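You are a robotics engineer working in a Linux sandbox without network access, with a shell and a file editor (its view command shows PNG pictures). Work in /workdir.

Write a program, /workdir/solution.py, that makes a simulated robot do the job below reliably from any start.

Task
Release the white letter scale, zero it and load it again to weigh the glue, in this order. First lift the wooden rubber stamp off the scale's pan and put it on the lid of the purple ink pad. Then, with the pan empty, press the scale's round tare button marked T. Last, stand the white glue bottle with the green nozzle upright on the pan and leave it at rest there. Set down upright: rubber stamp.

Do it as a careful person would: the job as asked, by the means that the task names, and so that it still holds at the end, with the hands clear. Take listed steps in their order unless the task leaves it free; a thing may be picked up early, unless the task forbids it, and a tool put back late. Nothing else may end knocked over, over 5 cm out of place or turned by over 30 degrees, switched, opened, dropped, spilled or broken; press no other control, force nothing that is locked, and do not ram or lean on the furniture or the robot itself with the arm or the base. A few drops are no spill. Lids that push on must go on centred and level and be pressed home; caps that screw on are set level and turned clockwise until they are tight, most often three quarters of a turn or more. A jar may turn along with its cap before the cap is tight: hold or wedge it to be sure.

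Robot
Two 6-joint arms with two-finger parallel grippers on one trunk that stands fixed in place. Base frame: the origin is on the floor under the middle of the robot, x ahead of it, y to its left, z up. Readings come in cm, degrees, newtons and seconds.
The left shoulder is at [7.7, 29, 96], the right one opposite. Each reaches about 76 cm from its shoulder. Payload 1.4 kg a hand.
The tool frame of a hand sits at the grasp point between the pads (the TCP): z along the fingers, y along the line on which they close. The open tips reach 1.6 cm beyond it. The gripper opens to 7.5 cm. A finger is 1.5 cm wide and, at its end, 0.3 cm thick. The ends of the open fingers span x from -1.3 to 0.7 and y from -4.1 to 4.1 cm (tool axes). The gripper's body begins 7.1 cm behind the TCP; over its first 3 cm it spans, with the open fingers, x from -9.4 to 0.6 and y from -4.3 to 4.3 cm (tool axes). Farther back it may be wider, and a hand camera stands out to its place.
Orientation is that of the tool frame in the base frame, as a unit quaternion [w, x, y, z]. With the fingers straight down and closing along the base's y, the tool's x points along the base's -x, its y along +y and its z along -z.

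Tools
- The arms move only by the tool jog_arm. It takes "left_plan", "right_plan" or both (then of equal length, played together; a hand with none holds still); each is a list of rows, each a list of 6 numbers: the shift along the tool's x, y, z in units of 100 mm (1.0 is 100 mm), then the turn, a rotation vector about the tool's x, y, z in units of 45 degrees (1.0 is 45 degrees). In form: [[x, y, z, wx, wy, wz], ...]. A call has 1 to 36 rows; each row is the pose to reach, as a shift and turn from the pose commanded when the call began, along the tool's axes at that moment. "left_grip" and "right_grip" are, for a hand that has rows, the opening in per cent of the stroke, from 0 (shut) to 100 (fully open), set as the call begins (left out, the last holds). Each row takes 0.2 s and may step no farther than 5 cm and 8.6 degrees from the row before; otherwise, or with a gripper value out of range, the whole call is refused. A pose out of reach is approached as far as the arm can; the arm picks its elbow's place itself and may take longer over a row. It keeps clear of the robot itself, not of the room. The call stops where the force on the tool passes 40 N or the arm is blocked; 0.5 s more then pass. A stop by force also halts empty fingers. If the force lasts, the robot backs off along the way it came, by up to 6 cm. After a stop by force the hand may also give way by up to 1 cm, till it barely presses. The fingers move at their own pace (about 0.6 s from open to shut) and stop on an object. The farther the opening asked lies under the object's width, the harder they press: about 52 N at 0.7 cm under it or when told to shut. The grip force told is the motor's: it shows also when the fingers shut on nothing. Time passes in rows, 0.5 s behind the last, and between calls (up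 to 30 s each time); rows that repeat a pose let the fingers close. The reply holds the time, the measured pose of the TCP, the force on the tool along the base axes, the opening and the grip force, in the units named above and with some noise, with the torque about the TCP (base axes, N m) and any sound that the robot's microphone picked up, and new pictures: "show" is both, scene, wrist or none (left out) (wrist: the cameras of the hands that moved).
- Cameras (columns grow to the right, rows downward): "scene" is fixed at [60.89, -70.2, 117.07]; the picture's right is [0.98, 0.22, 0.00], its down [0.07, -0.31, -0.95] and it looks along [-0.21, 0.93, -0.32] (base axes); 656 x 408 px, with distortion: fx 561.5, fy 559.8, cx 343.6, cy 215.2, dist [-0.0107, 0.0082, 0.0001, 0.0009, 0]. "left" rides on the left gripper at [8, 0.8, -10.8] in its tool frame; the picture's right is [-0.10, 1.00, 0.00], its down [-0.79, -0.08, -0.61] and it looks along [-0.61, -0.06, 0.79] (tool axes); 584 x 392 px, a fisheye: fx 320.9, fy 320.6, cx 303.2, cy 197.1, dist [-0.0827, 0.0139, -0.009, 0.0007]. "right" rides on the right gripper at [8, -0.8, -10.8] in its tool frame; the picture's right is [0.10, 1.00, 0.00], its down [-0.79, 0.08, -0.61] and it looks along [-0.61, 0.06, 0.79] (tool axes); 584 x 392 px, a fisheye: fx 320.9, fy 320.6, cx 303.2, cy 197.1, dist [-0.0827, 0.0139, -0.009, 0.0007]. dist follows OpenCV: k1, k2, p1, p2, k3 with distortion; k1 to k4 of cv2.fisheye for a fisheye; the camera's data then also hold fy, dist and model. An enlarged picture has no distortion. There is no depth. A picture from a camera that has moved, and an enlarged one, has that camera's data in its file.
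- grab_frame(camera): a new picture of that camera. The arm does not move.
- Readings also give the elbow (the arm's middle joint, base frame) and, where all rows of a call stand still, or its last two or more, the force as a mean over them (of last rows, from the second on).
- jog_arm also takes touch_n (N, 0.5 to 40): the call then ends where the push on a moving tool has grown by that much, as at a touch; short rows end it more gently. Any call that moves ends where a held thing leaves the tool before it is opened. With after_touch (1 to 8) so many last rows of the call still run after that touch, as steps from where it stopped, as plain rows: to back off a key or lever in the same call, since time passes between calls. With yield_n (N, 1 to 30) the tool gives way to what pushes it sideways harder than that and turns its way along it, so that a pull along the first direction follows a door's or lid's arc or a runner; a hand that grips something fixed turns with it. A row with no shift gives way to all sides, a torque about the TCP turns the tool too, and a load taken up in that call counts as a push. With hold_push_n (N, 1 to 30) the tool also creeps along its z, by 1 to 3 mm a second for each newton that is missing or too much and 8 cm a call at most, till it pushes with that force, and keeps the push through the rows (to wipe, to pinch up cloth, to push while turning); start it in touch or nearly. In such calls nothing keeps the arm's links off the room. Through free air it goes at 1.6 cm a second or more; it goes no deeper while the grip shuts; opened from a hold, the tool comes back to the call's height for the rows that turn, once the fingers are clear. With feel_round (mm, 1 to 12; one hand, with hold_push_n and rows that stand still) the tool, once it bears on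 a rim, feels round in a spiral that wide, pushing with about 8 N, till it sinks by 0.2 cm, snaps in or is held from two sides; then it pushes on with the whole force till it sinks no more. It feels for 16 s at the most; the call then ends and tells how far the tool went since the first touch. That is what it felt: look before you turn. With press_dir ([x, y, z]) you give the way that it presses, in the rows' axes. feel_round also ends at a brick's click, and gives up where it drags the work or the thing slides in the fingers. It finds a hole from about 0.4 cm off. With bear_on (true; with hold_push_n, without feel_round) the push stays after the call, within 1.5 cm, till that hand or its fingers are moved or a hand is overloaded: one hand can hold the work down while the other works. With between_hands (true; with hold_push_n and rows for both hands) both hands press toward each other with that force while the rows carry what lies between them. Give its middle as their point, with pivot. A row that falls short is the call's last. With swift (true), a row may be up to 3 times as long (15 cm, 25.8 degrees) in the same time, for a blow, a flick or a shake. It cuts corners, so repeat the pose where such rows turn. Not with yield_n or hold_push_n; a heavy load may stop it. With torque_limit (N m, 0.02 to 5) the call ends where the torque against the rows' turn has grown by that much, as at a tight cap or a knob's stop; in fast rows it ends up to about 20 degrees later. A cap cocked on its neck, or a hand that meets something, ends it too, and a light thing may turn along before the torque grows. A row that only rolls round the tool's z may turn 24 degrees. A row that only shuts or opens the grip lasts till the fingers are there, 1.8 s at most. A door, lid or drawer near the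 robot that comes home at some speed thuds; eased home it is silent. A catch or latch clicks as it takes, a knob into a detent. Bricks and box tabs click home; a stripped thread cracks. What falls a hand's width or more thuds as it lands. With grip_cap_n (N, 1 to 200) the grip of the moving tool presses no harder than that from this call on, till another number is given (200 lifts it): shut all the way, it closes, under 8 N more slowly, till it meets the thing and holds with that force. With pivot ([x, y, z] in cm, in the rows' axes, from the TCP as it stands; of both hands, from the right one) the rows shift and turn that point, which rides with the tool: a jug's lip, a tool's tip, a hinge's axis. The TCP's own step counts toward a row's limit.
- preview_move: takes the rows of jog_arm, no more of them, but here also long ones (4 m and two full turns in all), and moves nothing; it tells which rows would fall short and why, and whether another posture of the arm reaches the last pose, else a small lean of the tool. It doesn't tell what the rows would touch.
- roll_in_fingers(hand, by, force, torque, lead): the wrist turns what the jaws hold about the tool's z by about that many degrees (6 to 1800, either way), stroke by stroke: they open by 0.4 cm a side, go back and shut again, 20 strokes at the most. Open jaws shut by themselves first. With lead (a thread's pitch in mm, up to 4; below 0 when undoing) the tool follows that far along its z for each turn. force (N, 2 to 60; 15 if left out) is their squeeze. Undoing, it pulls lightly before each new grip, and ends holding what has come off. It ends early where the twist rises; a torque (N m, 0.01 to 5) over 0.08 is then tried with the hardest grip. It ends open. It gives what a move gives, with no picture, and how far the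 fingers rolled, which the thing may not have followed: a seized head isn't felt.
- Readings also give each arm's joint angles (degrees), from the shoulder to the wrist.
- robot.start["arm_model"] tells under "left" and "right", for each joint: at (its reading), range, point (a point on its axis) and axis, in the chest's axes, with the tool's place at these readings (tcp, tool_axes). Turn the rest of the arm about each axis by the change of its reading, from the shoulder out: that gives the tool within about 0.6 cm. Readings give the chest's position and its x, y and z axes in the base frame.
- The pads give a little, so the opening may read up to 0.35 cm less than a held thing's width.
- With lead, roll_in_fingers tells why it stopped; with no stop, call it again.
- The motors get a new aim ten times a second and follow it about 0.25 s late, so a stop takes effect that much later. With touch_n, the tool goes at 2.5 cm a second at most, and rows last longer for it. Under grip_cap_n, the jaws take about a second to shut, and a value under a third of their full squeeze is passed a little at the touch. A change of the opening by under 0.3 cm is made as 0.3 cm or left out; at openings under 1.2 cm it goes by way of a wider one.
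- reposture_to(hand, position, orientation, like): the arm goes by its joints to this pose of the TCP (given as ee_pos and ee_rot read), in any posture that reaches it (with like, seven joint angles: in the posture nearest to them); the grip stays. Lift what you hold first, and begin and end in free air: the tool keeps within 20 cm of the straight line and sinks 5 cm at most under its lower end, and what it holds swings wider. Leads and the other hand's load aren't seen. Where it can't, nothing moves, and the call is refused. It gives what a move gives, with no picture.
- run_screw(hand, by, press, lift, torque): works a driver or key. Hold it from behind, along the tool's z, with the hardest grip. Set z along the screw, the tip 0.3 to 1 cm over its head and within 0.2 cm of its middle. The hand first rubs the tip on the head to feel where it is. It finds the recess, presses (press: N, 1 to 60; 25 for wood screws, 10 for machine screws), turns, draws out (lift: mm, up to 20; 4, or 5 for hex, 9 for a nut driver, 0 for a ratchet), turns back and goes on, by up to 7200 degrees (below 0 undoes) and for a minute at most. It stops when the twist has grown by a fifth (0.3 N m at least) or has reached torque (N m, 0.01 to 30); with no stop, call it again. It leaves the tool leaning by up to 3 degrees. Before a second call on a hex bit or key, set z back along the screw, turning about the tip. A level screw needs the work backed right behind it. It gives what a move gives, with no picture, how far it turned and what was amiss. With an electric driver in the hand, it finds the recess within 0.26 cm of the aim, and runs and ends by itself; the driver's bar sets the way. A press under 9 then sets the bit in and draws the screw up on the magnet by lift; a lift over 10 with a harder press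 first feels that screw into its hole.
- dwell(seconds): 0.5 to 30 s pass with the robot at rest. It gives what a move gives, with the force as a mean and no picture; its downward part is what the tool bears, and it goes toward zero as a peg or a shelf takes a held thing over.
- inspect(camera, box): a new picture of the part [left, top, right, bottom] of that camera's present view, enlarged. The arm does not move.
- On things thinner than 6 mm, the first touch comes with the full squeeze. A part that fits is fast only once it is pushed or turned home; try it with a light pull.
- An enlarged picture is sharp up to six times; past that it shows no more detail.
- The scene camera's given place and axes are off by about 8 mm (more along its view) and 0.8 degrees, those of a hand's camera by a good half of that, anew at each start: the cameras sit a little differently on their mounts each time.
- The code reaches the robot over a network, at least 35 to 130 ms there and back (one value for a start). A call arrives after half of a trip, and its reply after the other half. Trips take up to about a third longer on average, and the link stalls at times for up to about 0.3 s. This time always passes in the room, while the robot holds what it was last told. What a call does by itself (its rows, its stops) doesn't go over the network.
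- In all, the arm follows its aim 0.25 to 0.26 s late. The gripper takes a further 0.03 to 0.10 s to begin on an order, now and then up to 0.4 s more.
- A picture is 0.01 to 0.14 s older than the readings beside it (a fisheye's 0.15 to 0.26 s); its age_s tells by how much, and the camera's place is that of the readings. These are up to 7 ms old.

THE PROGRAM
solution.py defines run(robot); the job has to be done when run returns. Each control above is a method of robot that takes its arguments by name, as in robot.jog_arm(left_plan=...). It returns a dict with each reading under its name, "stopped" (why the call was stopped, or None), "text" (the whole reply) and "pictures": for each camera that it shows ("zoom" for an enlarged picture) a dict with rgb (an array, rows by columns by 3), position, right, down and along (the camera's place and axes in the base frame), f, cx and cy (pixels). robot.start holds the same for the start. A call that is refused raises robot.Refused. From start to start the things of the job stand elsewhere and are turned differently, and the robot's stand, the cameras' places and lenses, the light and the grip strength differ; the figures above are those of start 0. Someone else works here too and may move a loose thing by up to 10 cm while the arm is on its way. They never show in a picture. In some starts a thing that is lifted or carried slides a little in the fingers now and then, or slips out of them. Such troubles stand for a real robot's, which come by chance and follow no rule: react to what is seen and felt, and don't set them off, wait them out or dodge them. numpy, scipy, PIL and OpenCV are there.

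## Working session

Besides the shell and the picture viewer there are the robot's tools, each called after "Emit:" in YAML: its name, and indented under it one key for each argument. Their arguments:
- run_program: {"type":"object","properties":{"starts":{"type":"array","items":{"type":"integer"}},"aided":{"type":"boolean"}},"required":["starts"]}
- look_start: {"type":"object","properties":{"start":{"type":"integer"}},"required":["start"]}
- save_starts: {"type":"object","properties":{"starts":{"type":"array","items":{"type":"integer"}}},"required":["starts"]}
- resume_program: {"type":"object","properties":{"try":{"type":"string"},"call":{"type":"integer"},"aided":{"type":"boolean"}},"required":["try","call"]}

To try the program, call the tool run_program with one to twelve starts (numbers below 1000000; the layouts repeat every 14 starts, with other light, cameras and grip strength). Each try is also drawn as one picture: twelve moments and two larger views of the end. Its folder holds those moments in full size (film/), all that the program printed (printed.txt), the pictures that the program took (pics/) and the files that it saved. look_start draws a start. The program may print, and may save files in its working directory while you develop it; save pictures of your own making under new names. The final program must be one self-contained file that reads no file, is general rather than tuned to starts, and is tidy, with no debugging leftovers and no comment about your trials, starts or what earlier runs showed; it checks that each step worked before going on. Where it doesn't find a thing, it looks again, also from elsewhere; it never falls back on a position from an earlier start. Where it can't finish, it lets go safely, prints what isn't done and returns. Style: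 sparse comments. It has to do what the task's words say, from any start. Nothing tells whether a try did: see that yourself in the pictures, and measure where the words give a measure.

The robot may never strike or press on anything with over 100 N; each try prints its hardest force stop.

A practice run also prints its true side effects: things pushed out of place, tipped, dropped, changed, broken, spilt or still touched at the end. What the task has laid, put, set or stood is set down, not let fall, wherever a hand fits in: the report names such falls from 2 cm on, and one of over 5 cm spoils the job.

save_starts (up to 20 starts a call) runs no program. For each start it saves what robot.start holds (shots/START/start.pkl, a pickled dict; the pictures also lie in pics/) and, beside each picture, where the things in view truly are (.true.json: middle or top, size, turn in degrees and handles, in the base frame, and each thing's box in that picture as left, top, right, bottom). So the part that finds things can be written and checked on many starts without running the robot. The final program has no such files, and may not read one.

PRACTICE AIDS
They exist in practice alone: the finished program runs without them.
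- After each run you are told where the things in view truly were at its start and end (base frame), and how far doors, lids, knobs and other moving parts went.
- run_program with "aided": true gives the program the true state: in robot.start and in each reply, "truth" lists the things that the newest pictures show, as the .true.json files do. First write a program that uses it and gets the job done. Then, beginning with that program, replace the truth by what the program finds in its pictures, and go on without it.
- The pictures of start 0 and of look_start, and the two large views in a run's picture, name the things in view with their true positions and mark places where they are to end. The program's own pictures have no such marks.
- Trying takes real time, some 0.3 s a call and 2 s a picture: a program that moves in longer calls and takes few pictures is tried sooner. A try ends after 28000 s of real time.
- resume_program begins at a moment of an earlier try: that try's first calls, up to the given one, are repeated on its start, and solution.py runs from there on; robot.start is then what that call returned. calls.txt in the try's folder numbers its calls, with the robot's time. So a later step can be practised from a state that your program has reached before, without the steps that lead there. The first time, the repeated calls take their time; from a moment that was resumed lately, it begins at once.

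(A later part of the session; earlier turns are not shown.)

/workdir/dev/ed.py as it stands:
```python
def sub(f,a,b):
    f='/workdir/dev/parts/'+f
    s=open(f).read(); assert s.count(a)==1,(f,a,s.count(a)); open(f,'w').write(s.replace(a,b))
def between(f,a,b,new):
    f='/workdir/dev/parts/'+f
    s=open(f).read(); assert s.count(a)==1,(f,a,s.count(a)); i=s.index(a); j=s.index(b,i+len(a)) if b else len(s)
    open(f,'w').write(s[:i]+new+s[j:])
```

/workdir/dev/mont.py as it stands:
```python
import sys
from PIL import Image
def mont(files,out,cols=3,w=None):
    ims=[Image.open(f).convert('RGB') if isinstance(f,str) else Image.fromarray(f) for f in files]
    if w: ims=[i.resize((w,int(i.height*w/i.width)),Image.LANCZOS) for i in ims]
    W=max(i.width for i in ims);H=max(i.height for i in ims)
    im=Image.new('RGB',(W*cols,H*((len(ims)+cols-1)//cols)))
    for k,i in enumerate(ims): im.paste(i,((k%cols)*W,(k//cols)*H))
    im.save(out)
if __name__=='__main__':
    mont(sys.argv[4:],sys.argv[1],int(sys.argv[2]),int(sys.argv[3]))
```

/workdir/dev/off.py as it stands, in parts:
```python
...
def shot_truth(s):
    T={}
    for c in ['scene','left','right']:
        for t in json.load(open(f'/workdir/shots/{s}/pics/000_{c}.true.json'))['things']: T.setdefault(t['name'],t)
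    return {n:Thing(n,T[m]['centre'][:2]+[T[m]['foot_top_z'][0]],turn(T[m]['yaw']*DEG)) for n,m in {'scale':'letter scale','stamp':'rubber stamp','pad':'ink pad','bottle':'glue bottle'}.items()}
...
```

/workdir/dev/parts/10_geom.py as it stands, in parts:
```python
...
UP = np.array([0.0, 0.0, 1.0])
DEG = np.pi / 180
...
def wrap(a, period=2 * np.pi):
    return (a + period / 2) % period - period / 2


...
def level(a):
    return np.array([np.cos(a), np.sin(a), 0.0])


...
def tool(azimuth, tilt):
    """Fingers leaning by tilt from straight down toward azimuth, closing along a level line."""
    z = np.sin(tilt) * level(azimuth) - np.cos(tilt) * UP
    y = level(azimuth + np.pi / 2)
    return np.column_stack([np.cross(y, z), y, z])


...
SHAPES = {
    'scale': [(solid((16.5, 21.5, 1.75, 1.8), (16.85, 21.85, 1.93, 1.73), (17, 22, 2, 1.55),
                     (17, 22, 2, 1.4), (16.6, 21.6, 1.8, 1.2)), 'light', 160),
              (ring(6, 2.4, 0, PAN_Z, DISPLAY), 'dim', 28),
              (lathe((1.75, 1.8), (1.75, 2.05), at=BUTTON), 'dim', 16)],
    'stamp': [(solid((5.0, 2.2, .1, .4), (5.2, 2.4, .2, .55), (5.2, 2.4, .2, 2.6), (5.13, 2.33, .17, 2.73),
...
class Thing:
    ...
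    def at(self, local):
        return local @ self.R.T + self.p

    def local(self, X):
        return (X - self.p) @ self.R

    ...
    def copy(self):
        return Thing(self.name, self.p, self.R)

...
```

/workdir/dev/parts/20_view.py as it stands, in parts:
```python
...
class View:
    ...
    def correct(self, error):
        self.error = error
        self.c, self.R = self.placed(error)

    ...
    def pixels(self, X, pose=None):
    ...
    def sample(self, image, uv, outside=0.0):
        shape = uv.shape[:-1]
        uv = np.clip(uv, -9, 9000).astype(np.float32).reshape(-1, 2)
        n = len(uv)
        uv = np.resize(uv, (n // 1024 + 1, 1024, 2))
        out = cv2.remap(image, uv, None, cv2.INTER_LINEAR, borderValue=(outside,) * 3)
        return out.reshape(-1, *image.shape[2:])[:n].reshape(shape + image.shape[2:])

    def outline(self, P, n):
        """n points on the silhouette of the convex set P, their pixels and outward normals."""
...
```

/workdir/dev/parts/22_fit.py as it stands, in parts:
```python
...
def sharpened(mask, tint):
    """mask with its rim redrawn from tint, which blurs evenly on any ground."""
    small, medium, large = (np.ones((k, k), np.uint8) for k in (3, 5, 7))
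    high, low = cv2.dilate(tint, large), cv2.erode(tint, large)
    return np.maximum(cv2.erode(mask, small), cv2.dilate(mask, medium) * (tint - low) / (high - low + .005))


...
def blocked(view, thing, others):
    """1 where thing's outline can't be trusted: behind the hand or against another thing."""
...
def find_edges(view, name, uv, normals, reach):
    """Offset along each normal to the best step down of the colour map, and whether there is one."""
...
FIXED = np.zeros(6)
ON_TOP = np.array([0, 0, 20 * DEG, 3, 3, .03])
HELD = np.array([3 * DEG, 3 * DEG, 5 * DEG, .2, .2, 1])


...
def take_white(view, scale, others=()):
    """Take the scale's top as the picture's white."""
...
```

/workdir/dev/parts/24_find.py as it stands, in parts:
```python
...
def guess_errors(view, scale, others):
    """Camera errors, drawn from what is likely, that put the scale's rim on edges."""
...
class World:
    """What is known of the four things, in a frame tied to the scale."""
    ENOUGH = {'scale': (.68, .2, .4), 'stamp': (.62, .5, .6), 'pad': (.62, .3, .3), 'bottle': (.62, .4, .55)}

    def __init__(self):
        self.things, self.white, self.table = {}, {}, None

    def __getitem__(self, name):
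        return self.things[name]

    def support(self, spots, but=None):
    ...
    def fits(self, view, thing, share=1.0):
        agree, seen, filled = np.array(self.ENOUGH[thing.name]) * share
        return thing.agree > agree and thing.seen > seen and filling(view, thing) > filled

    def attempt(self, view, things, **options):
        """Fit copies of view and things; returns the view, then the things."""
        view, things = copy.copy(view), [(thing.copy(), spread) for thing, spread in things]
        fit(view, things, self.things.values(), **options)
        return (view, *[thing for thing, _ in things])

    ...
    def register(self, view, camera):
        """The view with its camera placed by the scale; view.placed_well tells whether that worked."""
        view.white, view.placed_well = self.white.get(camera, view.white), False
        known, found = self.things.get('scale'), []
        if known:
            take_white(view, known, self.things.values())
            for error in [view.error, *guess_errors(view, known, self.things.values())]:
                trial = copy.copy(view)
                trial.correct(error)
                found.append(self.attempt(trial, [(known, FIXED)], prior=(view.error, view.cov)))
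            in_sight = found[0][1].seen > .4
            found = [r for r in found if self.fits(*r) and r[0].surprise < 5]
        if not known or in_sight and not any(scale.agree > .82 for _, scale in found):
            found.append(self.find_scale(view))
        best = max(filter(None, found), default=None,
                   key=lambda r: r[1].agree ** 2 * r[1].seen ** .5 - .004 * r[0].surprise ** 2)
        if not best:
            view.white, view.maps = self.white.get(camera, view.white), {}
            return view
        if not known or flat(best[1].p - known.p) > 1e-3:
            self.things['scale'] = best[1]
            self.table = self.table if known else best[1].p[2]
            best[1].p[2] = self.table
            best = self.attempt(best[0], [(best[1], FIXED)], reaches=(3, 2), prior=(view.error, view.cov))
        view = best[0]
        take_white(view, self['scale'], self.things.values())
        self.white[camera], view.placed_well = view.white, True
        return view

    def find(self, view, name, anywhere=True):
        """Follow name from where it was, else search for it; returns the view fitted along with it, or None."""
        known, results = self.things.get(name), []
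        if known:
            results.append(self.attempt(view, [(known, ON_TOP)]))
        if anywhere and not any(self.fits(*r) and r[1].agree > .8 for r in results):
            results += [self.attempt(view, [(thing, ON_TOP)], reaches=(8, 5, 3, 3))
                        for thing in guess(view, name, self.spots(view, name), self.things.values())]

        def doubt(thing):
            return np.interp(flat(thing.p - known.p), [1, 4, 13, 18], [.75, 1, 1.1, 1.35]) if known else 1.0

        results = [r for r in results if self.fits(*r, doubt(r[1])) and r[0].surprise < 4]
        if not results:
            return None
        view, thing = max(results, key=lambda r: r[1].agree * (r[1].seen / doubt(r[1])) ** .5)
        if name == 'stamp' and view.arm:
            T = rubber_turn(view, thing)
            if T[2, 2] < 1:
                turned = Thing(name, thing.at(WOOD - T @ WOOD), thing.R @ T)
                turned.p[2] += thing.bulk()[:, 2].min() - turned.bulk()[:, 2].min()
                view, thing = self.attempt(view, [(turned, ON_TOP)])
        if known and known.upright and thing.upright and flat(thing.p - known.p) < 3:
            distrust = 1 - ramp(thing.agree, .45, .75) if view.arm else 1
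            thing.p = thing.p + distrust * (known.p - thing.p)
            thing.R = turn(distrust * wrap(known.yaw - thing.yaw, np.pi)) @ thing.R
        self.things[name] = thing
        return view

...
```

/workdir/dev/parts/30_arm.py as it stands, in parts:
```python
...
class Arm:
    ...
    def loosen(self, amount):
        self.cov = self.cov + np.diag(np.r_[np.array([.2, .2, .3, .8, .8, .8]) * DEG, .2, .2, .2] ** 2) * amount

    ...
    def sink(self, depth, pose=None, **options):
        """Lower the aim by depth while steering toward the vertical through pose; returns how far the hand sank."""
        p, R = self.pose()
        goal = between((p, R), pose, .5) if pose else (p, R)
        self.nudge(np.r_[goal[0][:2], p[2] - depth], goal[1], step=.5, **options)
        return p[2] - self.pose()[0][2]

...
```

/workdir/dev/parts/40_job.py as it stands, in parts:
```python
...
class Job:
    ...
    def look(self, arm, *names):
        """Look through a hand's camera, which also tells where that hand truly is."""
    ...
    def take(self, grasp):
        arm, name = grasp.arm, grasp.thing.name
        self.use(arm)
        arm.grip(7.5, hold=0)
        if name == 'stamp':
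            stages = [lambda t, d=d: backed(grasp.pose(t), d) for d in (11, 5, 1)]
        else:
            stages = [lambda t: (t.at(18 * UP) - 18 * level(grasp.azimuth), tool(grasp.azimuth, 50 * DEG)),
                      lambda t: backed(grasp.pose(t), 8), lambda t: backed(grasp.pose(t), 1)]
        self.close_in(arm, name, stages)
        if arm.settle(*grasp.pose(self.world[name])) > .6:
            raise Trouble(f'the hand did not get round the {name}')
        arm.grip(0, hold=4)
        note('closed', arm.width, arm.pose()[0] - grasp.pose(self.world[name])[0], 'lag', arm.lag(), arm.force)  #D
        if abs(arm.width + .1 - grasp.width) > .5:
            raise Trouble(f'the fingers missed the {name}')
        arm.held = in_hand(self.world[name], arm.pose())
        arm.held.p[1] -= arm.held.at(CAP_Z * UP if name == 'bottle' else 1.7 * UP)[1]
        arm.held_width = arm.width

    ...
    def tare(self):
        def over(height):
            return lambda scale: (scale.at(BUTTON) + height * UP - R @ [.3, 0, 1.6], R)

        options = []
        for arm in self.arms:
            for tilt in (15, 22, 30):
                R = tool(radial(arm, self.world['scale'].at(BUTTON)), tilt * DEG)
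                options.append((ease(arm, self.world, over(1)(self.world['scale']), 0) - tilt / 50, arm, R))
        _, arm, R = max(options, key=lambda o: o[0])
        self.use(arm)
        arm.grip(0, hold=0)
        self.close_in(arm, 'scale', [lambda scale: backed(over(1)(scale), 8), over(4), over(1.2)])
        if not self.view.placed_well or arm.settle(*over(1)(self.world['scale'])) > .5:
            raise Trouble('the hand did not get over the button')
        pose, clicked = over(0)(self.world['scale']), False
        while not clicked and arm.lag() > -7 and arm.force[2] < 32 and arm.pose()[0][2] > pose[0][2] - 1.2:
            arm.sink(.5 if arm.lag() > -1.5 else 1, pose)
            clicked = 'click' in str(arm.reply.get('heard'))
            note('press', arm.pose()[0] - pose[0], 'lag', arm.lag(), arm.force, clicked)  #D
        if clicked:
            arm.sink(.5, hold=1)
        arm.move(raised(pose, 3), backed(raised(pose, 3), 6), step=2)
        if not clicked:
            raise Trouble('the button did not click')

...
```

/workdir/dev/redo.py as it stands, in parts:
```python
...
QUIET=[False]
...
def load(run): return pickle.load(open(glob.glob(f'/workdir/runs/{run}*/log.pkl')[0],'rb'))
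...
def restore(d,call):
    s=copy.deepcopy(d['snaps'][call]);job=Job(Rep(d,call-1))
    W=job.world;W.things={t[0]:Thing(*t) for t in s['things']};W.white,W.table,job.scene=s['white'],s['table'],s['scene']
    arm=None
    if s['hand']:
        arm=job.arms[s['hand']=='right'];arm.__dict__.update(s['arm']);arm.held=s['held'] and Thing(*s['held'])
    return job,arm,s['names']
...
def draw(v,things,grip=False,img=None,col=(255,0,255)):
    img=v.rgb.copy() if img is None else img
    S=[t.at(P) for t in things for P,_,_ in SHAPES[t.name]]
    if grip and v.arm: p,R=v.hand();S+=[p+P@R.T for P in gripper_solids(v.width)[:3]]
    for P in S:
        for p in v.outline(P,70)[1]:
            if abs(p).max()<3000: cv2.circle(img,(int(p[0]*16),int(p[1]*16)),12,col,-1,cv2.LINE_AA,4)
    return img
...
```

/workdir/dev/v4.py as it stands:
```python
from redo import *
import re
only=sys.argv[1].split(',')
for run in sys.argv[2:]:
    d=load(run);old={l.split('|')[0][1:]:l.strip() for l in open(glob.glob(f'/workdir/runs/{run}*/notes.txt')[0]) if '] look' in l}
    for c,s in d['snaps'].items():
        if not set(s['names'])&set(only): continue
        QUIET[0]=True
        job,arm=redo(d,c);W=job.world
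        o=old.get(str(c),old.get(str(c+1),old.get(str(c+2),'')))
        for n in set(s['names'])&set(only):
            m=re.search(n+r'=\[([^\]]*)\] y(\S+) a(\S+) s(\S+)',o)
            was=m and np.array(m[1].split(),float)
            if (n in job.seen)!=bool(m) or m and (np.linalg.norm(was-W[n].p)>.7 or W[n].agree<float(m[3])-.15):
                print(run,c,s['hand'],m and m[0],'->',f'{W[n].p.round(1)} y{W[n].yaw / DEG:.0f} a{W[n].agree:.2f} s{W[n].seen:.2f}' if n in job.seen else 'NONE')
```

```bash
cd /workdir
awk '/plan bottle/{f=1} f' runs/010_start22/notes.txt | cut -c1-150 | grep -v "tips" | head -48; echo; grep press runs/010_start24/notes.txt; echo;  awk '/plan bottle/{f=1} f' runs/010_start25/notes.txt | cut -c1-150 | tail -22; grep -B4 -A3 TROUBLE runs/010_start26/notes.txt
```

```text
[68|72] plan bottle 1.72 left 2.85 0.00 72.00
[72|79] look left ok1 bottle=[67.7 11.8 75.5] y160 a0.82 s0.95 e3.2
[75|83] look left ok0 bottle=[67.7 11.9 75.6] y158 a1.00 s0.41 e3.3
[77|85] look left ok0 bottle=[67.3 12.2 75.6] y154 a0.97 s0.33 e3.3
[80|89] closed 2.76 [ 0.05 -0.06  0.08] lag -0.52 [-0.8 -0.5  1.6]
[80|89] carry [-17.53 -11.3    3.1 ] lag -0.52 [-0.8 -0.5  1.6] 2.76 
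[82|91] look left ok0 e3.3
[82|91] held [0.01 0.01 0.01] [0.12 0.14 0.68] 0.94 0.28
[82|91] carry [-17.19 -11.41   2.84] lag 2.03 [-1.6 -0.2 -5.1] 2.76 
[84|92] look left ok0 e3.4
[84|92] held [0.01 0.01 0.01] [0.32 0.18 0.68] 0.94 0.30
[84|92] carry [-16.73 -11.58   1.9 ] lag 3.67 [ 2.9 -1.5 -3.5] 2.76 
[86|95] STOP left stopped in row 1 (left hand): the held thing left the tool; the commanded pose is now the measured one [-0.2  0.  -0.2]
[86|95] TROUBLE the bottle has slipped
[90|100] look left ok0 bottle=[67.2 12.8 75.6] y156 a0.75 s0.36 e3.3
[90|100] plan bottle 1.72 left 2.85 0.00 72.00
[93|104] look left ok1 bottle=[66.1 13.  75.6] y157 a0.90 s0.92 e3.2
[96|107] look left ok0 bottle=[65.6 13.4 75.6] y157 a0.98 s0.38 e3.2
[100|111] look left ok0 bottle=NONE e3.2
[100|111] TROUBLE the bottle is not where it was
[103|115] look left ok0 bottle=[65.5 13.2 75.6] y157 a0.96 s0.43 e3.3
[103|115] plan bottle 1.73 right 2.85 0.00 72.00
[107|124] look right ok0 bottle=[65.9 13.8 75.6] y156 a0.88 s0.82 e2.4
[109|127] look right ok0 bottle=[65.1 13.3 75.6] y-6 a1.00 s0.40 e2.5
[113|130] look right ok0 bottle=[65.1 13.4 75.6] y-10 a1.00 s0.38 e2.4
[116|135] closed 2.78 [-0.05 -0.04  0.15] lag -0.38 [-0.4 -1.2  0.3]
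[116|135] carry [-15.4 -12.5   3.1] lag -0.38 [-0.4 -1.2  0.3] 2.78 
[118|136] look right ok0 e2.4
[118|136] held [-0.    0.01 -0.05] [0.01 0.1  0.6 ] 0.97 0.34
[118|136] carry [-15.2  -12.3    2.91] lag 2.20 [-1.8 -1.  -3. ] 2.78 
[120|138] look right ok0 e2.4
[120|138] held [-0.    0.01  0.06] [0.2  0.51 0.6 ] 0.94 0.32
[120|138] carry [-14.91 -12.02   2.75] lag 4.63 [ 9.9  5.2 -3.1] 2.78 
[122|140] look right ok0 e2.4
[122|140] held [0.   0.01 0.08] [0.17 0.57 0.54] 0.97 0.35
[122|140] carry [-14.73 -12.08   0.77] lag 5.12 [ 8.   4.8 -2.8] 2.78 
[124|141] look right ok0 e2.4
[124|141] held [0.   0.01 0.09] [0.26 0.59 0.5 ] 1.00 0.33
[124|141] carry [-14.83 -12.14  -0.11] lag 4.93 [ 9.7  7.1 -2.5] 2.78 
[126|143] look right ok0 e2.4
[126|143] held [-0.01  0.01  0.06] [0.88 0.61 0.89] 1.00 0.37
[126|143] carry [-12.79 -10.62  -0.28] lag 4.66 [10.6  6.3 -2.6] 2.78 
[128|145] look right ok0 e2.4
[128|145] held [-0.01  0.01  0.06] [0.84 0.58 0.87] 1.00 0.37
[128|145] carry [-10.8   -9.12  -0.3 ] lag 4.39 [11.4  7.2 -2.2] 2.78 
[130|147] look right ok0 e2.4
[130|147] held [-0.01  0.    0.06] [0.85 0.49 0.9 ] 0.98 0.37
[130|147] carry [-8.82 -7.59 -0.05] lag 4.37 [ 8.2  5.6 -3.9] 2.78 

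[69|67] press [0.04 0.   0.54] lag -0.75 [-2.  -0.4  1.4] False
[70|68] press [0.08 0.05 0.02] lag -0.73 [0.8 0.6 1.8] False
[71|70] press [ 0.04  0.13 -0.08] lag -1.13 [-10.3  -3.3   3.2] True

[101|103] look right ok0 e4.2
[101|103] held [-0.02  0.01 -0.11] [ 0.28 -0.45  0.29] 0.97 0.29
[101|103] carry [-5.56 -4.22 -0.08] lag 3.57 [ 6.8  5.3 -2. ] 2.67 
[103|104] look right ok0 e4.2
[103|104] held [-0.02  0.01 -0.11] [ 0.25 -0.47  0.27] 1.00 0.29
[103|104] carry [-3.69 -2.69 -0.1 ] lag 3.47 [ 4.6  3.5 -3.3] 2.67 
[105|106] look right ok0 e4.2
[105|106] held [-0.01  0.01 -0.11] [ 0.22 -0.46  0.25] 1.00 0.30
[105|106] carry [-1.68 -1.22 -0.3 ] lag 3.18 [ 6.7  3.9 -3.1] 2.67 
[107|108] look right ok0 e4.2
[107|108] held [-0.01  0.01 -0.11] [ 0.22 -0.47  0.25] 1.00 0.29
[107|108] carry [-0.12 -0.03 -0.23] lag 2.97 [ 4.   1.8 -1.4] 2.67 
[108|108] look scene ok1
[109|110] down [ 0.01 -0.1   1.34] lag 2.15 [ 1.4 -0.6 -2.2] 
[110|111] down [-0.12 -0.06  0.96] lag 1.52 [-0.3 -0.7 -0.2] 
[111|112] down [0.01 0.02 0.14] lag 1.34 [ 0.2 -0.3  0.9] 
[112|113] down [0.25 0.21 0.09] lag 0.37 [-0.9 -1.2  2. ] 
[113|114] down [0.36 0.27 0.04] lag -0.60 [-2.6 -1.1  1.6] 
[114|115] down [ 0.37  0.27 -0.  ] lag -1.18 [-0.1 -1.6  2.9] 
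[115|116] down [ 0.43  0.29 -0.03] lag -1.76 [-3.9 -2.5  2.7] 
[119|121] look right ok0 bottle=[50.7  0.2 77.3] y30 a1.00 s0.40 e4.0
[121|125] look scene ok1 bottle=[50.7  0.2 77.3] y30 a0.86 s0.80
[82|81] look right ok1 bottle=NONE e0.7
[83|81] look scene ok1 bottle=[67.6  2.6 75.9] y46 a0.78 s0.92
[83|81] plan bottle 1.73 right 2.85 0.00 72.00
[86|86] look right ok0 bottle=[71.8  2.5 75.9] y41 a0.92 s0.82 e0.8
[86|86] TROUBLE the bottle has moved
[87|86] look right ok0 bottle=[70.8  1.9 75.9] y38 a0.89 s0.85 e0.8
[87|86] plan bottle 1.73 left 2.85 0.00 72.00
[91|94] look left ok1 bottle=[68.   1.7 75.9] y38 a0.85 s0.92 e2.9
```

```bash
cd /workdir/dev; cat > v6.py <<'E'
from redo import *
import re,off
for f in sorted(sum([glob.glob(f'/workdir/runs/{a}*/notes.txt') for a in sys.argv[1:]],[])):
    run=f.split('/')[3];s=int(run.split('start')[1]);T=off.shot_truth(s%14);d=load(run)
    sn=d['snaps'][max(d['snaps'])];S=[Thing(*t) for t in sn['things'] if t[0]=='scale'][0]
    tb=S.at(T['scale'].local(T['bottle'].p));line=[]
    for l in open(f):
        if 'closed 2.7' in l or 'closed 2.6' in l: break
        m=re.search(r'\[(\d+)\|.*look (\w+) ok(\d).*bottle=\[([^\]]*)\]',l)
        if m: line.append(f"{m[1]}{m[2][0]}{m[3]}{(np.array(m[4].split(),float)-tb)[:2].round(1)}")
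    print(run,'frame',(S.p-T['scale'].p).round(1),round(np.degrees(wrap(S.yaw-T['scale'].yaw)),1),*line[:7])
E
python v6.py 009 010
```

```text
009_start16 frame [-0.7  0.2 -1.3] 0.2 1s1[-0.2  1. ] 68s1[-0.2  1. ] 72l1[0.5 0.1] 74l0[-0.1  0.6] 78l0[0.  0.6]
009_start17 frame [-0.5 -2.  -0. ] -1.1 1s1[0.5 0.1] 124s1[0.5 0.1] 127r0[ 2.1 -1. ] 130r0[ 1.6 -1.3] 134r0[ 1.3 -1.2]
009_start18 frame [0.4 0.6 0.7] -0.8 1s1[-0.4  0. ] 76s1[-0.4 -0.1] 80l1[ 0.4 -0.1] 82l0[0.6 0.4] 85l0[0.7 0.2]
009_start19 frame [-0.5 -0.8 -0.8] 0.9 1s1[-0.1  0.1] 75s1[-0.1  0.1] 78r0[1.  0.5] 82r0[ 0.7 -0.1] 84r0[ 0.4 -0.4]
009_start21 frame [ 2.4 -2.   0.3] -0.2 1s1[-0.1  0.1] 66s1[ 0.1 -0.2] 70l1[ 0.7 -0.1] 73l0[0.7 0.2] 75l0[0.6 0.3]
009_start23 frame [0.9 0.1 1. ] -0.1 1s1[ 0.1 -0.1] 76s1[-0.1  0.1] 79r1[1.2 0.7] 82r0[0.6 0.2] 85r0[0.3 0. ]
010_start22 frame [ 0.4  1.  -0.4] -0.4 1s1[-0.3  0.5] 68s1[-0.3  0.5] 72l1[ 0.7 -0.3] 75l0[ 0.7 -0.2] 77l0[0.3 0.1]
010_start24 frame [-1.1  0.1  0.3] 0.6 1s1[-0.  -0.1] 75s1[-0.  -0.1] 79l1[ 0.5 -0.1] 82l0[0.1 0.2] 86l0[-0.1  0.3]
010_start25 frame [ 0.4 -0.9 -0.5] 0.5 1s1[ 0.1 -0.5] 66s1[ 0.1 -0.5] 69r0[ 1.1 -2.2] 72r0[ 1.  -2.5] 76r0[ 1.  -2.4]
010_start26 frame [-0.2 -1.2 -0.1] 0.6 1s1[-0.   0.7] 83s1[-0.   0.7] 86r0[4.2 0.6] 87r0[ 3.2 -0. ] 91l1[ 0.4 -0.2] 93l0[ 0.1 -0.1] 97l0[ 0.2 -0.1]
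010_start27 frame [ 0.3 -1.3  0.5] -0.9 1s1[0.7 0.7] 81l0[ 0.1 -0.5] 86l1[ 0.3 -0.2] 89l0[ 0.4 -0. ] 93l0[ 0.7 -0.1]
010_start28 frame [-0.6 -0.8 -0.5] -0.4 1s1[-0.2 -0.7] 73s1[-0.2 -0.7] 76r1[0.8 0.3] 79r0[0.9 0.8] 82r0[0.9 0.9]
```

```bash
cd /workdir/dev; cat > v3.py <<'E'
from redo import *
import off
out=[]
for run,call in (('009_start17',127),('010_start25',69),('010_start26',86)):
    d=load(run);T=off.shot_truth(int(run.split('start')[1])%14)
    job,arm,names=restore(d,call);W=job.world;S=W['scale']
    tb=Thing('bottle',S.at(T['scale'].local(T['bottle'].p)),S.R@T['scale'].R.T@T['bottle'].R)
    v=arm.look();print(run,arm.calibrated,arm.mount_shift,'state',arm.state[:6]/DEG,arm.state[6:],'\n prior',v.error*[57,57,57,1,1,1],np.sqrt(np.diag(v.cov))*[57,57,57,1,1,1])
    img=draw(v,[S,tb,W['pad']],col=(0,255,0))
    v.white=W.white['right'];take_white(v,S,W.things.values())
    for error in [v.error,*guess_errors(v,S,W.things.values())]:
        t=copy.copy(v);t.correct(error)
        v2,s=W.attempt(t,[(S,FIXED)],prior=(v.error,v.cov));print('  ',v2.error*[57,57,57,1,1,1],s.agree,s.seen,v2.surprise)
    out.append(img)
mont(out,'a.png',3,584)
E
python v3.py; grep -h "look right\|tips" ../runs/010_start26/notes.txt | cut -c1-90| head -30
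```

```text
009_start17 True [ 0.29 -0.25  0.28] state [-0.64 -0.15  0.17 -1.75 -0.59 -3.06] [-0.24 -2.65 -0.15] 
 prior [-0.64 -2.33  1.85  0.51 -2.87  0.3 ] [0.88 0.85 0.82 0.37 0.34 0.37]
   [-0.72 -2.14  1.93  0.43 -2.9   0.2 ] 0.3333333333333333 0.22058823529411764 0.2958539160293024
   [-0.72 -2.13  1.93  0.43 -2.9   0.2 ] 0.3333333333333333 0.22058823529411764 0.2969975561552957
   [-0.72 -2.13  1.93  0.43 -2.9   0.2 ] 0.3333333333333333 0.22058823529411764 0.2970050655888807
   [-0.72 -2.14  1.93  0.43 -2.9   0.2 ] 0.3333333333333333 0.22058823529411764 0.2957498925694196
010_start25 True [ 0.53  0.17 -0.5 ] state [-0.26 -0.09  0.9   2.07  0.96 -1.47] [ 1.56 -2.79 -0.57] 
 prior [-3.18  1.2  -0.13  1.13 -3.95 -1.72] [0.84 0.82 0.79 0.38 0.33 0.37]
   [-3.16  1.25 -0.1   1.11 -3.94 -1.73] 0.024390243902439025 0.20098039215686275 0.07889303294607672
   [-3.16  1.25 -0.1   1.11 -3.94 -1.73] 0.024390243902439025 0.20098039215686275 0.07764069512796999
   [-3.16  1.25 -0.1   1.11 -3.94 -1.73] 0.024390243902439025 0.20098039215686275 0.07793277130828008
   [-3.16  1.25 -0.1   1.11 -3.94 -1.73] 0.024390243902439025 0.20098039215686275 0.07837611106845599
010_start26 True [-0.24 -0.05  0.25] state [-0.2  -0.14 -0.03 -0.2   0.    0.44] [-0.06 -2.07 -0.3 ] 
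 prior [ 0.47 -0.16 -0.49  0.09 -2.16 -0.11] [0.86 0.85 0.81 0.37 0.35 0.38]
   [ 0.64 -0.34 -0.44  0.14 -2.08 -0.  ] 0.5526315789473685 0.18627450980392157 0.32761434850408633
   [ 0.64 -0.34 -0.44  0.14 -2.08 -0.  ] 0.5526315789473685 0.18627450980392157 0.3276993773439592
   [ 0.64 -0.34 -0.44  0.14 -2.08 -0.  ] 0.5526315789473685 0.18627450980392157 0.32751291931851667
   [ 0.64 -0.34 -0.44  0.14 -2.08 -0.  ] 0.5526315789473685 0.18627450980392157 0.3277891294016122
[9|8] tips left [-0.73  0.19  0.69] 0.02 [0.6  0.62]
[58|59] look right ok1 e0.9
[61|61] tips right [-0.24 -0.05  0.25] 0.02 [0.52 0.46]
[61|61] look right ok1 e0.9
[64|64] look right ok1 e0.7
[66|66] look right ok1 e0.6
[71|70] look right ok1 e0.6
[82|81] look right ok1 bottle=NONE e0.7
[86|86] look right ok0 bottle=[71.8  2.5 75.9] y41 a0.92 s0.82 e0.8
[87|86] look right ok0 bottle=[70.8  1.9 75.9] y38 a0.89 s0.85 e0.8
```

View /workdir/dev/a.png

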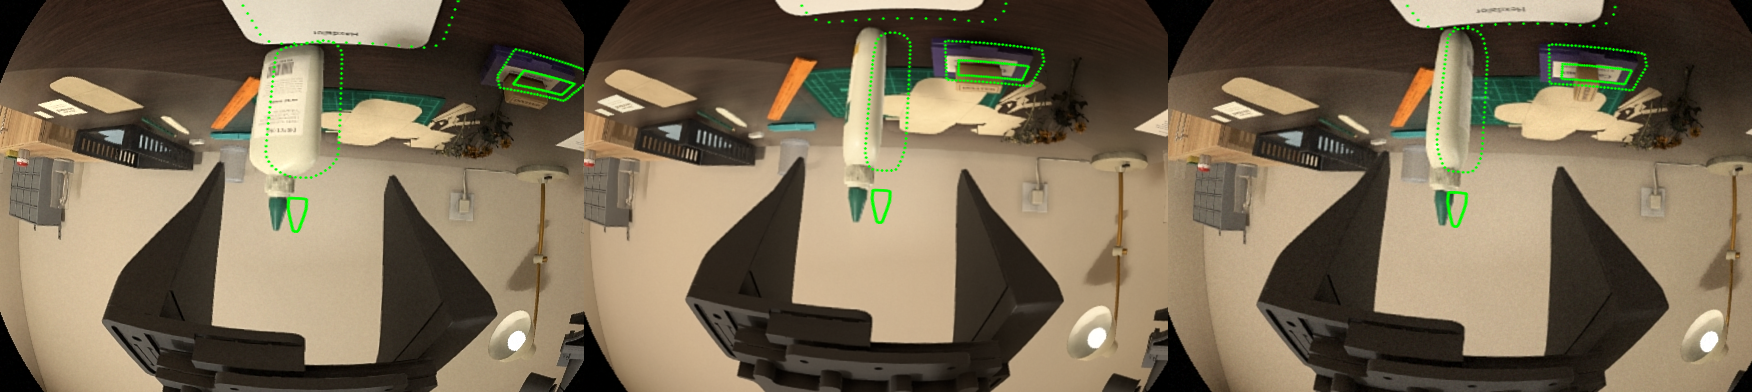

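```bash
cd /workdir/dev; cat > v7.py <<'E'
from redo import *
QUIET[0]=True
rows=[]
for f in sorted(sum([glob.glob(f'/workdir/runs/{a}*/notes.txt') for a in sys.argv[1:]],[])):
    run=f.split('/')[3];d=load(run);last={}
    for c,s in d['snaps'].items():
        h=s['hand']
        if not h: continue
        q=s['arm']['q'];prev=last.get(h);last[h]=q
        if prev is None or np.abs(q-prev).max()<.35: continue
        job,arm,names=restore(d,c);W=job.world;S=W['scale']
        v=arm.look();cov0=v.cov.copy();e0=v.error.copy()
        v.cov=cov0+np.diag([1*DEG]*3+[.8]*3)**2
        v.white=W.white[h];take_white(v,S,W.things.values());best=None
        for error in [v.error,*guess_errors(v,S,W.things.values())]:
            t=copy.copy(v);t.correct(error)
            v2,sc=W.attempt(t,[(S,FIXED)],prior=(v.error,v.cov))
            if best is None or sc.agree>best[1].agree: best=v2,sc
        v2,sc=best
        if sc.agree>.75 and sc.seen>.12:
            e=v2.error-e0;print(run,c,h[0],'dq',((q-prev)/DEG).round(0),'inn',(e*[57,57,57,1,1,1]).round(1),f'a{sc.agree:.2f} s{sc.seen:.2f} m{np.sqrt(e@np.linalg.solve(cov0,e)):.1f}')
E
export OMP_NUM_THREADS=1; python v7.py 009 > /tmp/a.txt & python v7.py 010 > /tmp/b.txt; wait; cat /tmp/a.txt /tmp/b.txt | awk '{m=$NF; sub("m","",m); if (m>2.2) print}'; cat /tmp/a.txt /tmp/b.txt | wc -l
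```

```text
009_start17 100 l dq [ -8. -19.   3.  21.  -4.  -8.] inn [-0.9 -0.9 -0.1 -0.5  0.6 -0.7] a0.85 s0.82 m5.9
009_start17 127 r dq [ 10. -15.  20. -41.   1.  -1.] inn [ 0.3  0.5  0.8 -0.8  0.7 -0.1] a0.93 s0.22 m3.3
010_start26 86 r dq [ 11. -11.  17. -40.   1.  -0.] inn [ 0.5  0.1  0.6 -0.4  0.8 -0. ] a1.00 s0.18 m2.6
41
```

```bash
cd /workdir/dev; export OMP_NUM_THREADS=1; cat /tmp/a.txt /tmp/b.txt | sed 's/.*inn \[//; s/\].*//' | python -c "
import sys,numpy as np
a=np.array([l.split() for l in sys.stdin],float);print(np.sqrt((a**2).mean(0)),np.abs(a).max(0))"
python - <<'E'
from ed import *
sub('30_arm.py',"np.array([.2, .2, .3, .8, .8, .8]) * DEG, .2, .2, .2]","np.array([.8, .4, .4, .8, .8, .8]) * DEG, .4, .4, .3]")
sub('24_find.py',"'scale': (.68, .2, .4)","'scale': (.68, .14, .4)")
sub('24_find.py',"            found = [r for r in found if self.fits(*r) and r[0].surprise < 5]","            found = [r for r in found if self.fits(*r, 1.15 if r[1].seen < .3 else 1) and r[0].surprise < 5]")
sub('40_job.py',"""        if clicked:
            arm.sink(.5, hold=1)
""","""        for _ in range(2 * clicked):
            arm.sink(.7, pose, hold=1)
""")
E
cat > v3.py <<'E'
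from redo import *
import off
out=[]
for run,call in (('009_start17',127),('010_start25',69),('010_start26',86),('009_start19',78)):
    d=load(run);T=off.shot_truth(int(run.split('start')[1])%14)
    job,arm,names=restore(d,call);W=job.world;S=W['scale']
    tb=Thing('bottle',S.at(T['scale'].local(T['bottle'].p)),S.R@T['scale'].R.T@T['bottle'].R)
    arm.loosen(.9);job.look(arm,'bottle');print(W['bottle'].p-tb.p)
    out.append(draw(job.view,[S,W['bottle'],W['pad']]))
mont(out,'a.png',2,584)
E
python v3.py
```

```text
[0.43195528 0.3378555  0.34037282 0.28669692 0.3608932  0.16601499] [1.3 0.9 1.  0.8 1.2 0.7]
look right ok1 bottle=[63.2  3.7 76. ] y-10 a0.74 s0.85 e3.8
[ 0.85 -0.09 -0.  ]
look right ok0 bottle=[67.6  9.5 75.5] y25 a0.87 s0.82 e3.3
[ 3.75 -0.49 -0.  ]
look right ok1 bottle=[68.5  2.3 75.9] y36 a0.81 s0.91 e0.8
[ 0.86  0.43 -0.  ]
look right ok0 bottle=[63.2 15.5 75.2] y40 a0.84 s0.84 e4.0
[ 1.67  1.13 -0.  ]
```

View /workdir/dev/a.png

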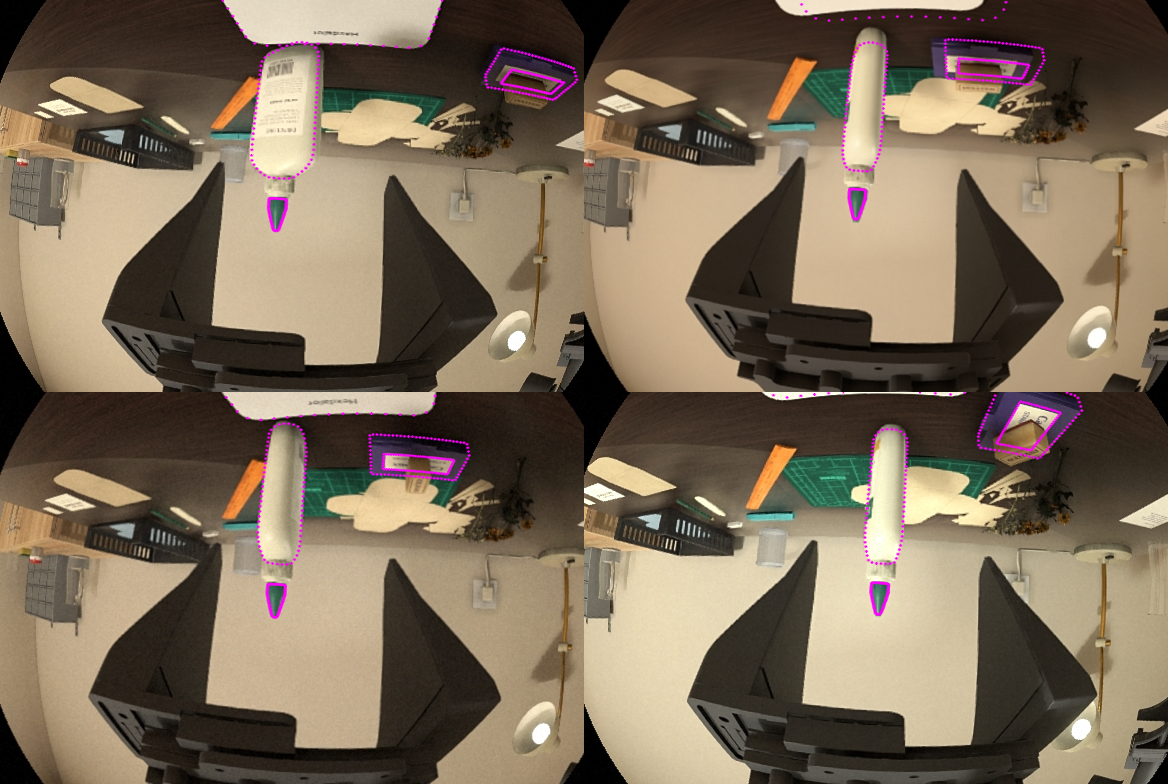

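```bash
cd /workdir/dev; export OMP_NUM_THREADS=1; python - <<'E'
from ed import *
sub('22_fit.py',"ON_TOP = np.array([0, 0, 20 * DEG, 3, 3, .03])\n","ON_TOP = np.array([0, 0, 20 * DEG, 3, 3, .03])\nUNMOVED = np.array([0, 0, 10 * DEG, .7, .7, .03])\n")
sub('24_find.py',"results.append(self.attempt(view, [(known, ON_TOP)]))","results.append(self.attempt(view, [(known, UNMOVED)]))")
sub('40_job.py',"(t.at(18 * UP) - 18 * level(grasp.azimuth), tool(grasp.azimuth, 50 * DEG))","(t.at(18 * UP) - 20 * level(grasp.azimuth), tool(grasp.azimuth, 38 * DEG))")
E
python v3.py; (python v4.py bottle,stamp,pad 010_start22 010_start24 010_start25 009_start23 > /tmp/a.txt &  python v4.py bottle,stamp,pad 010_start26 010_start27 010_start28 009_start19 > /tmp/b.txt; wait); cat /tmp/a.txt /tmp/b.txt
```

```text
look right ok1 bottle=[63.2  3.7 76. ] y-10 a0.74 s0.85 e3.8
[ 0.85 -0.09 -0.  ]
look right ok0 bottle=[67.6  9.5 75.5] y25 a0.87 s0.82 e3.3
[ 3.75 -0.49 -0.  ]
look right ok1 bottle=[68.1  2.2 75.9] y36 a0.80 s0.88 e0.9
[ 0.5   0.32 -0.  ]
look right ok0 bottle=[61.8 14.7 75.2] y42 a0.82 s0.79 e3.9
[ 0.27  0.39 -0.  ]
010_start22 90 left bottle=[67.2 12.8 75.6] y156 a0.75 s0.36 -> [68.1 12.1 75.6] y155 a0.64 s0.38
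010_start22 93 left bottle=[66.1 13.  75.6] y157 a0.90 s0.92 -> [66.8 12.8 75.5] y156 a0.94 s0.88
010_start24 35 left pad=[59.9 22.3 76.3] y132 a0.75 s0.41 -> NONE
009_start23 32 right pad=[60.  14.4 77. ] y45 a0.49 s1.00 -> NONE
009_start23 51 None pad=[60.6 14.7 77. ] y43 a1.00 s0.47 -> [60.  15.1 77. ] y41 a1.00 s0.47
009_start23 79 right bottle=[66.9  6.1 77. ] y34 a0.84 s0.81 -> [67.9  6.5 77. ] y27 a0.84 s0.77
010_start26 87 right bottle=[70.8  1.9 75.9] y38 a0.89 s0.85 -> [71.8  2.4 75.9] y41 a0.90 s0.84
010_start28 76 right bottle=[68.3 -3.  75.5] y26 a0.78 s0.87 -> [69.2 -2.6 75.5] y24 a0.82 s0.84
010_start28 123 right bottle=[50.2 -0.5 77.3] y20 a0.96 s0.42 -> [49.4 -0.6 77.3] y22 a1.00 s0.39
```

```bash
cd /workdir/dev; export OMP_NUM_THREADS=1; cat > v3.py <<'E'
from redo import *
import off
QUIET[0]=True
out=[];res=[]
for run,call in (('009_start16',72),('009_start18',80),('009_start21',70),('009_start23',79),('010_start22',72),('010_start24',79),('010_start26',91),('010_start27',86),('010_start28',76)):
    d=load(run);T=off.shot_truth(int(run.split('start')[1])%14)
    job,arm,names=restore(d,call);W=job.world;S=W['scale']
    tb=Thing('bottle',S.at(T['scale'].local(T['bottle'].p)),S.R@T['scale'].R.T@T['bottle'].R)
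    job.look(arm);v,t=W.attempt(job.view,[(tb,np.array([0,0,.01,.15,.15,.03]))],reaches=(12,8,5,4))
    print(run,t.p-tb.p,t.agree,t.parts)
    for k,(P,name,n) in enumerate(SHAPES['bottle']):
        X,uv,nr=v.outline(t.at(P),n);o,ok=find_edges(v,name,uv,nr,4)
        ok&=v.sample(blocked(v,t,W.things.values()),uv,1.)==0
        res+=[(k,z,x) for z,x in zip(t.local(X)[ok,2],(o*np.linalg.norm(X-v.c,axis=1)/v.picture['f'])[ok])]
    u,w=v.pixels(t.at(10*UP)).astype(int)
    im=cv2.resize(v.rgb,None,fx=3,fy=3,interpolation=cv2.INTER_CUBIC)
    for P,_,n in SHAPES['bottle']:
        for p in v.outline(t.at(P),n)[1]: cv2.circle(im,(int(p[0]*3+1),int(p[1]*3+1)),1,(255,0,255),-1)
    out.append(im[:720,3*u-150:3*u+150])
res=np.array(res)
for k,zs in ((0,[16,16.5,17.2,18,18.7,19.4,20]),(1,[-1,.3,3,7,11,12.5,13.5,15])):
    for a,b in zip(zs,zs[1:]):
        r=res[(res[:,0]==k)&(res[:,1]>=a)&(res[:,1]<b),2];print(k,a,b,len(r),np.percentile(r,[25,50,75]) if len(r) else '')
mont(out[:6],'a.png',6,290)
E
python v3.py
```

```text
009_start16 [0.06 0.05 0.  ] 0.71 [0.93 0.49]
009_start18 [ 0.03  0.04 -0.  ] 0.5294117647058824 [0.95 0.23]
009_start21 [0.04 0.06 0.  ] 0.7087378640776699 [0.97 0.49]
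009_start23 [ 0.01  0.01 -0.  ] 0.4838709677419355 [0.78 0.2 ]
010_start22 [ 0.01 -0.02  0.  ] 0.6822429906542056 [0.97 0.49]
010_start24 [0.04 0.03 0.  ] 0.6634615384615384 [0.97 0.43]
010_start26 [ 0.02 -0.02  0.  ] 0.7523809523809524 [1.   0.56]Traceback (most recent call last):
  File "/workdir/dev/v3.py", line 7, in <module>
    job,arm,names=restore(d,call);W=job.world;S=W['scale']
                  ~~~~~~~^^^^^^^^
  File "/workdir/dev/redo.py", line 26, in restore
    s=copy.deepcopy(d['snaps'][call]);job=Job(Rep(d,call-1))
                    ~~~~~~~~~~^^^^^^
KeyError: 86
```

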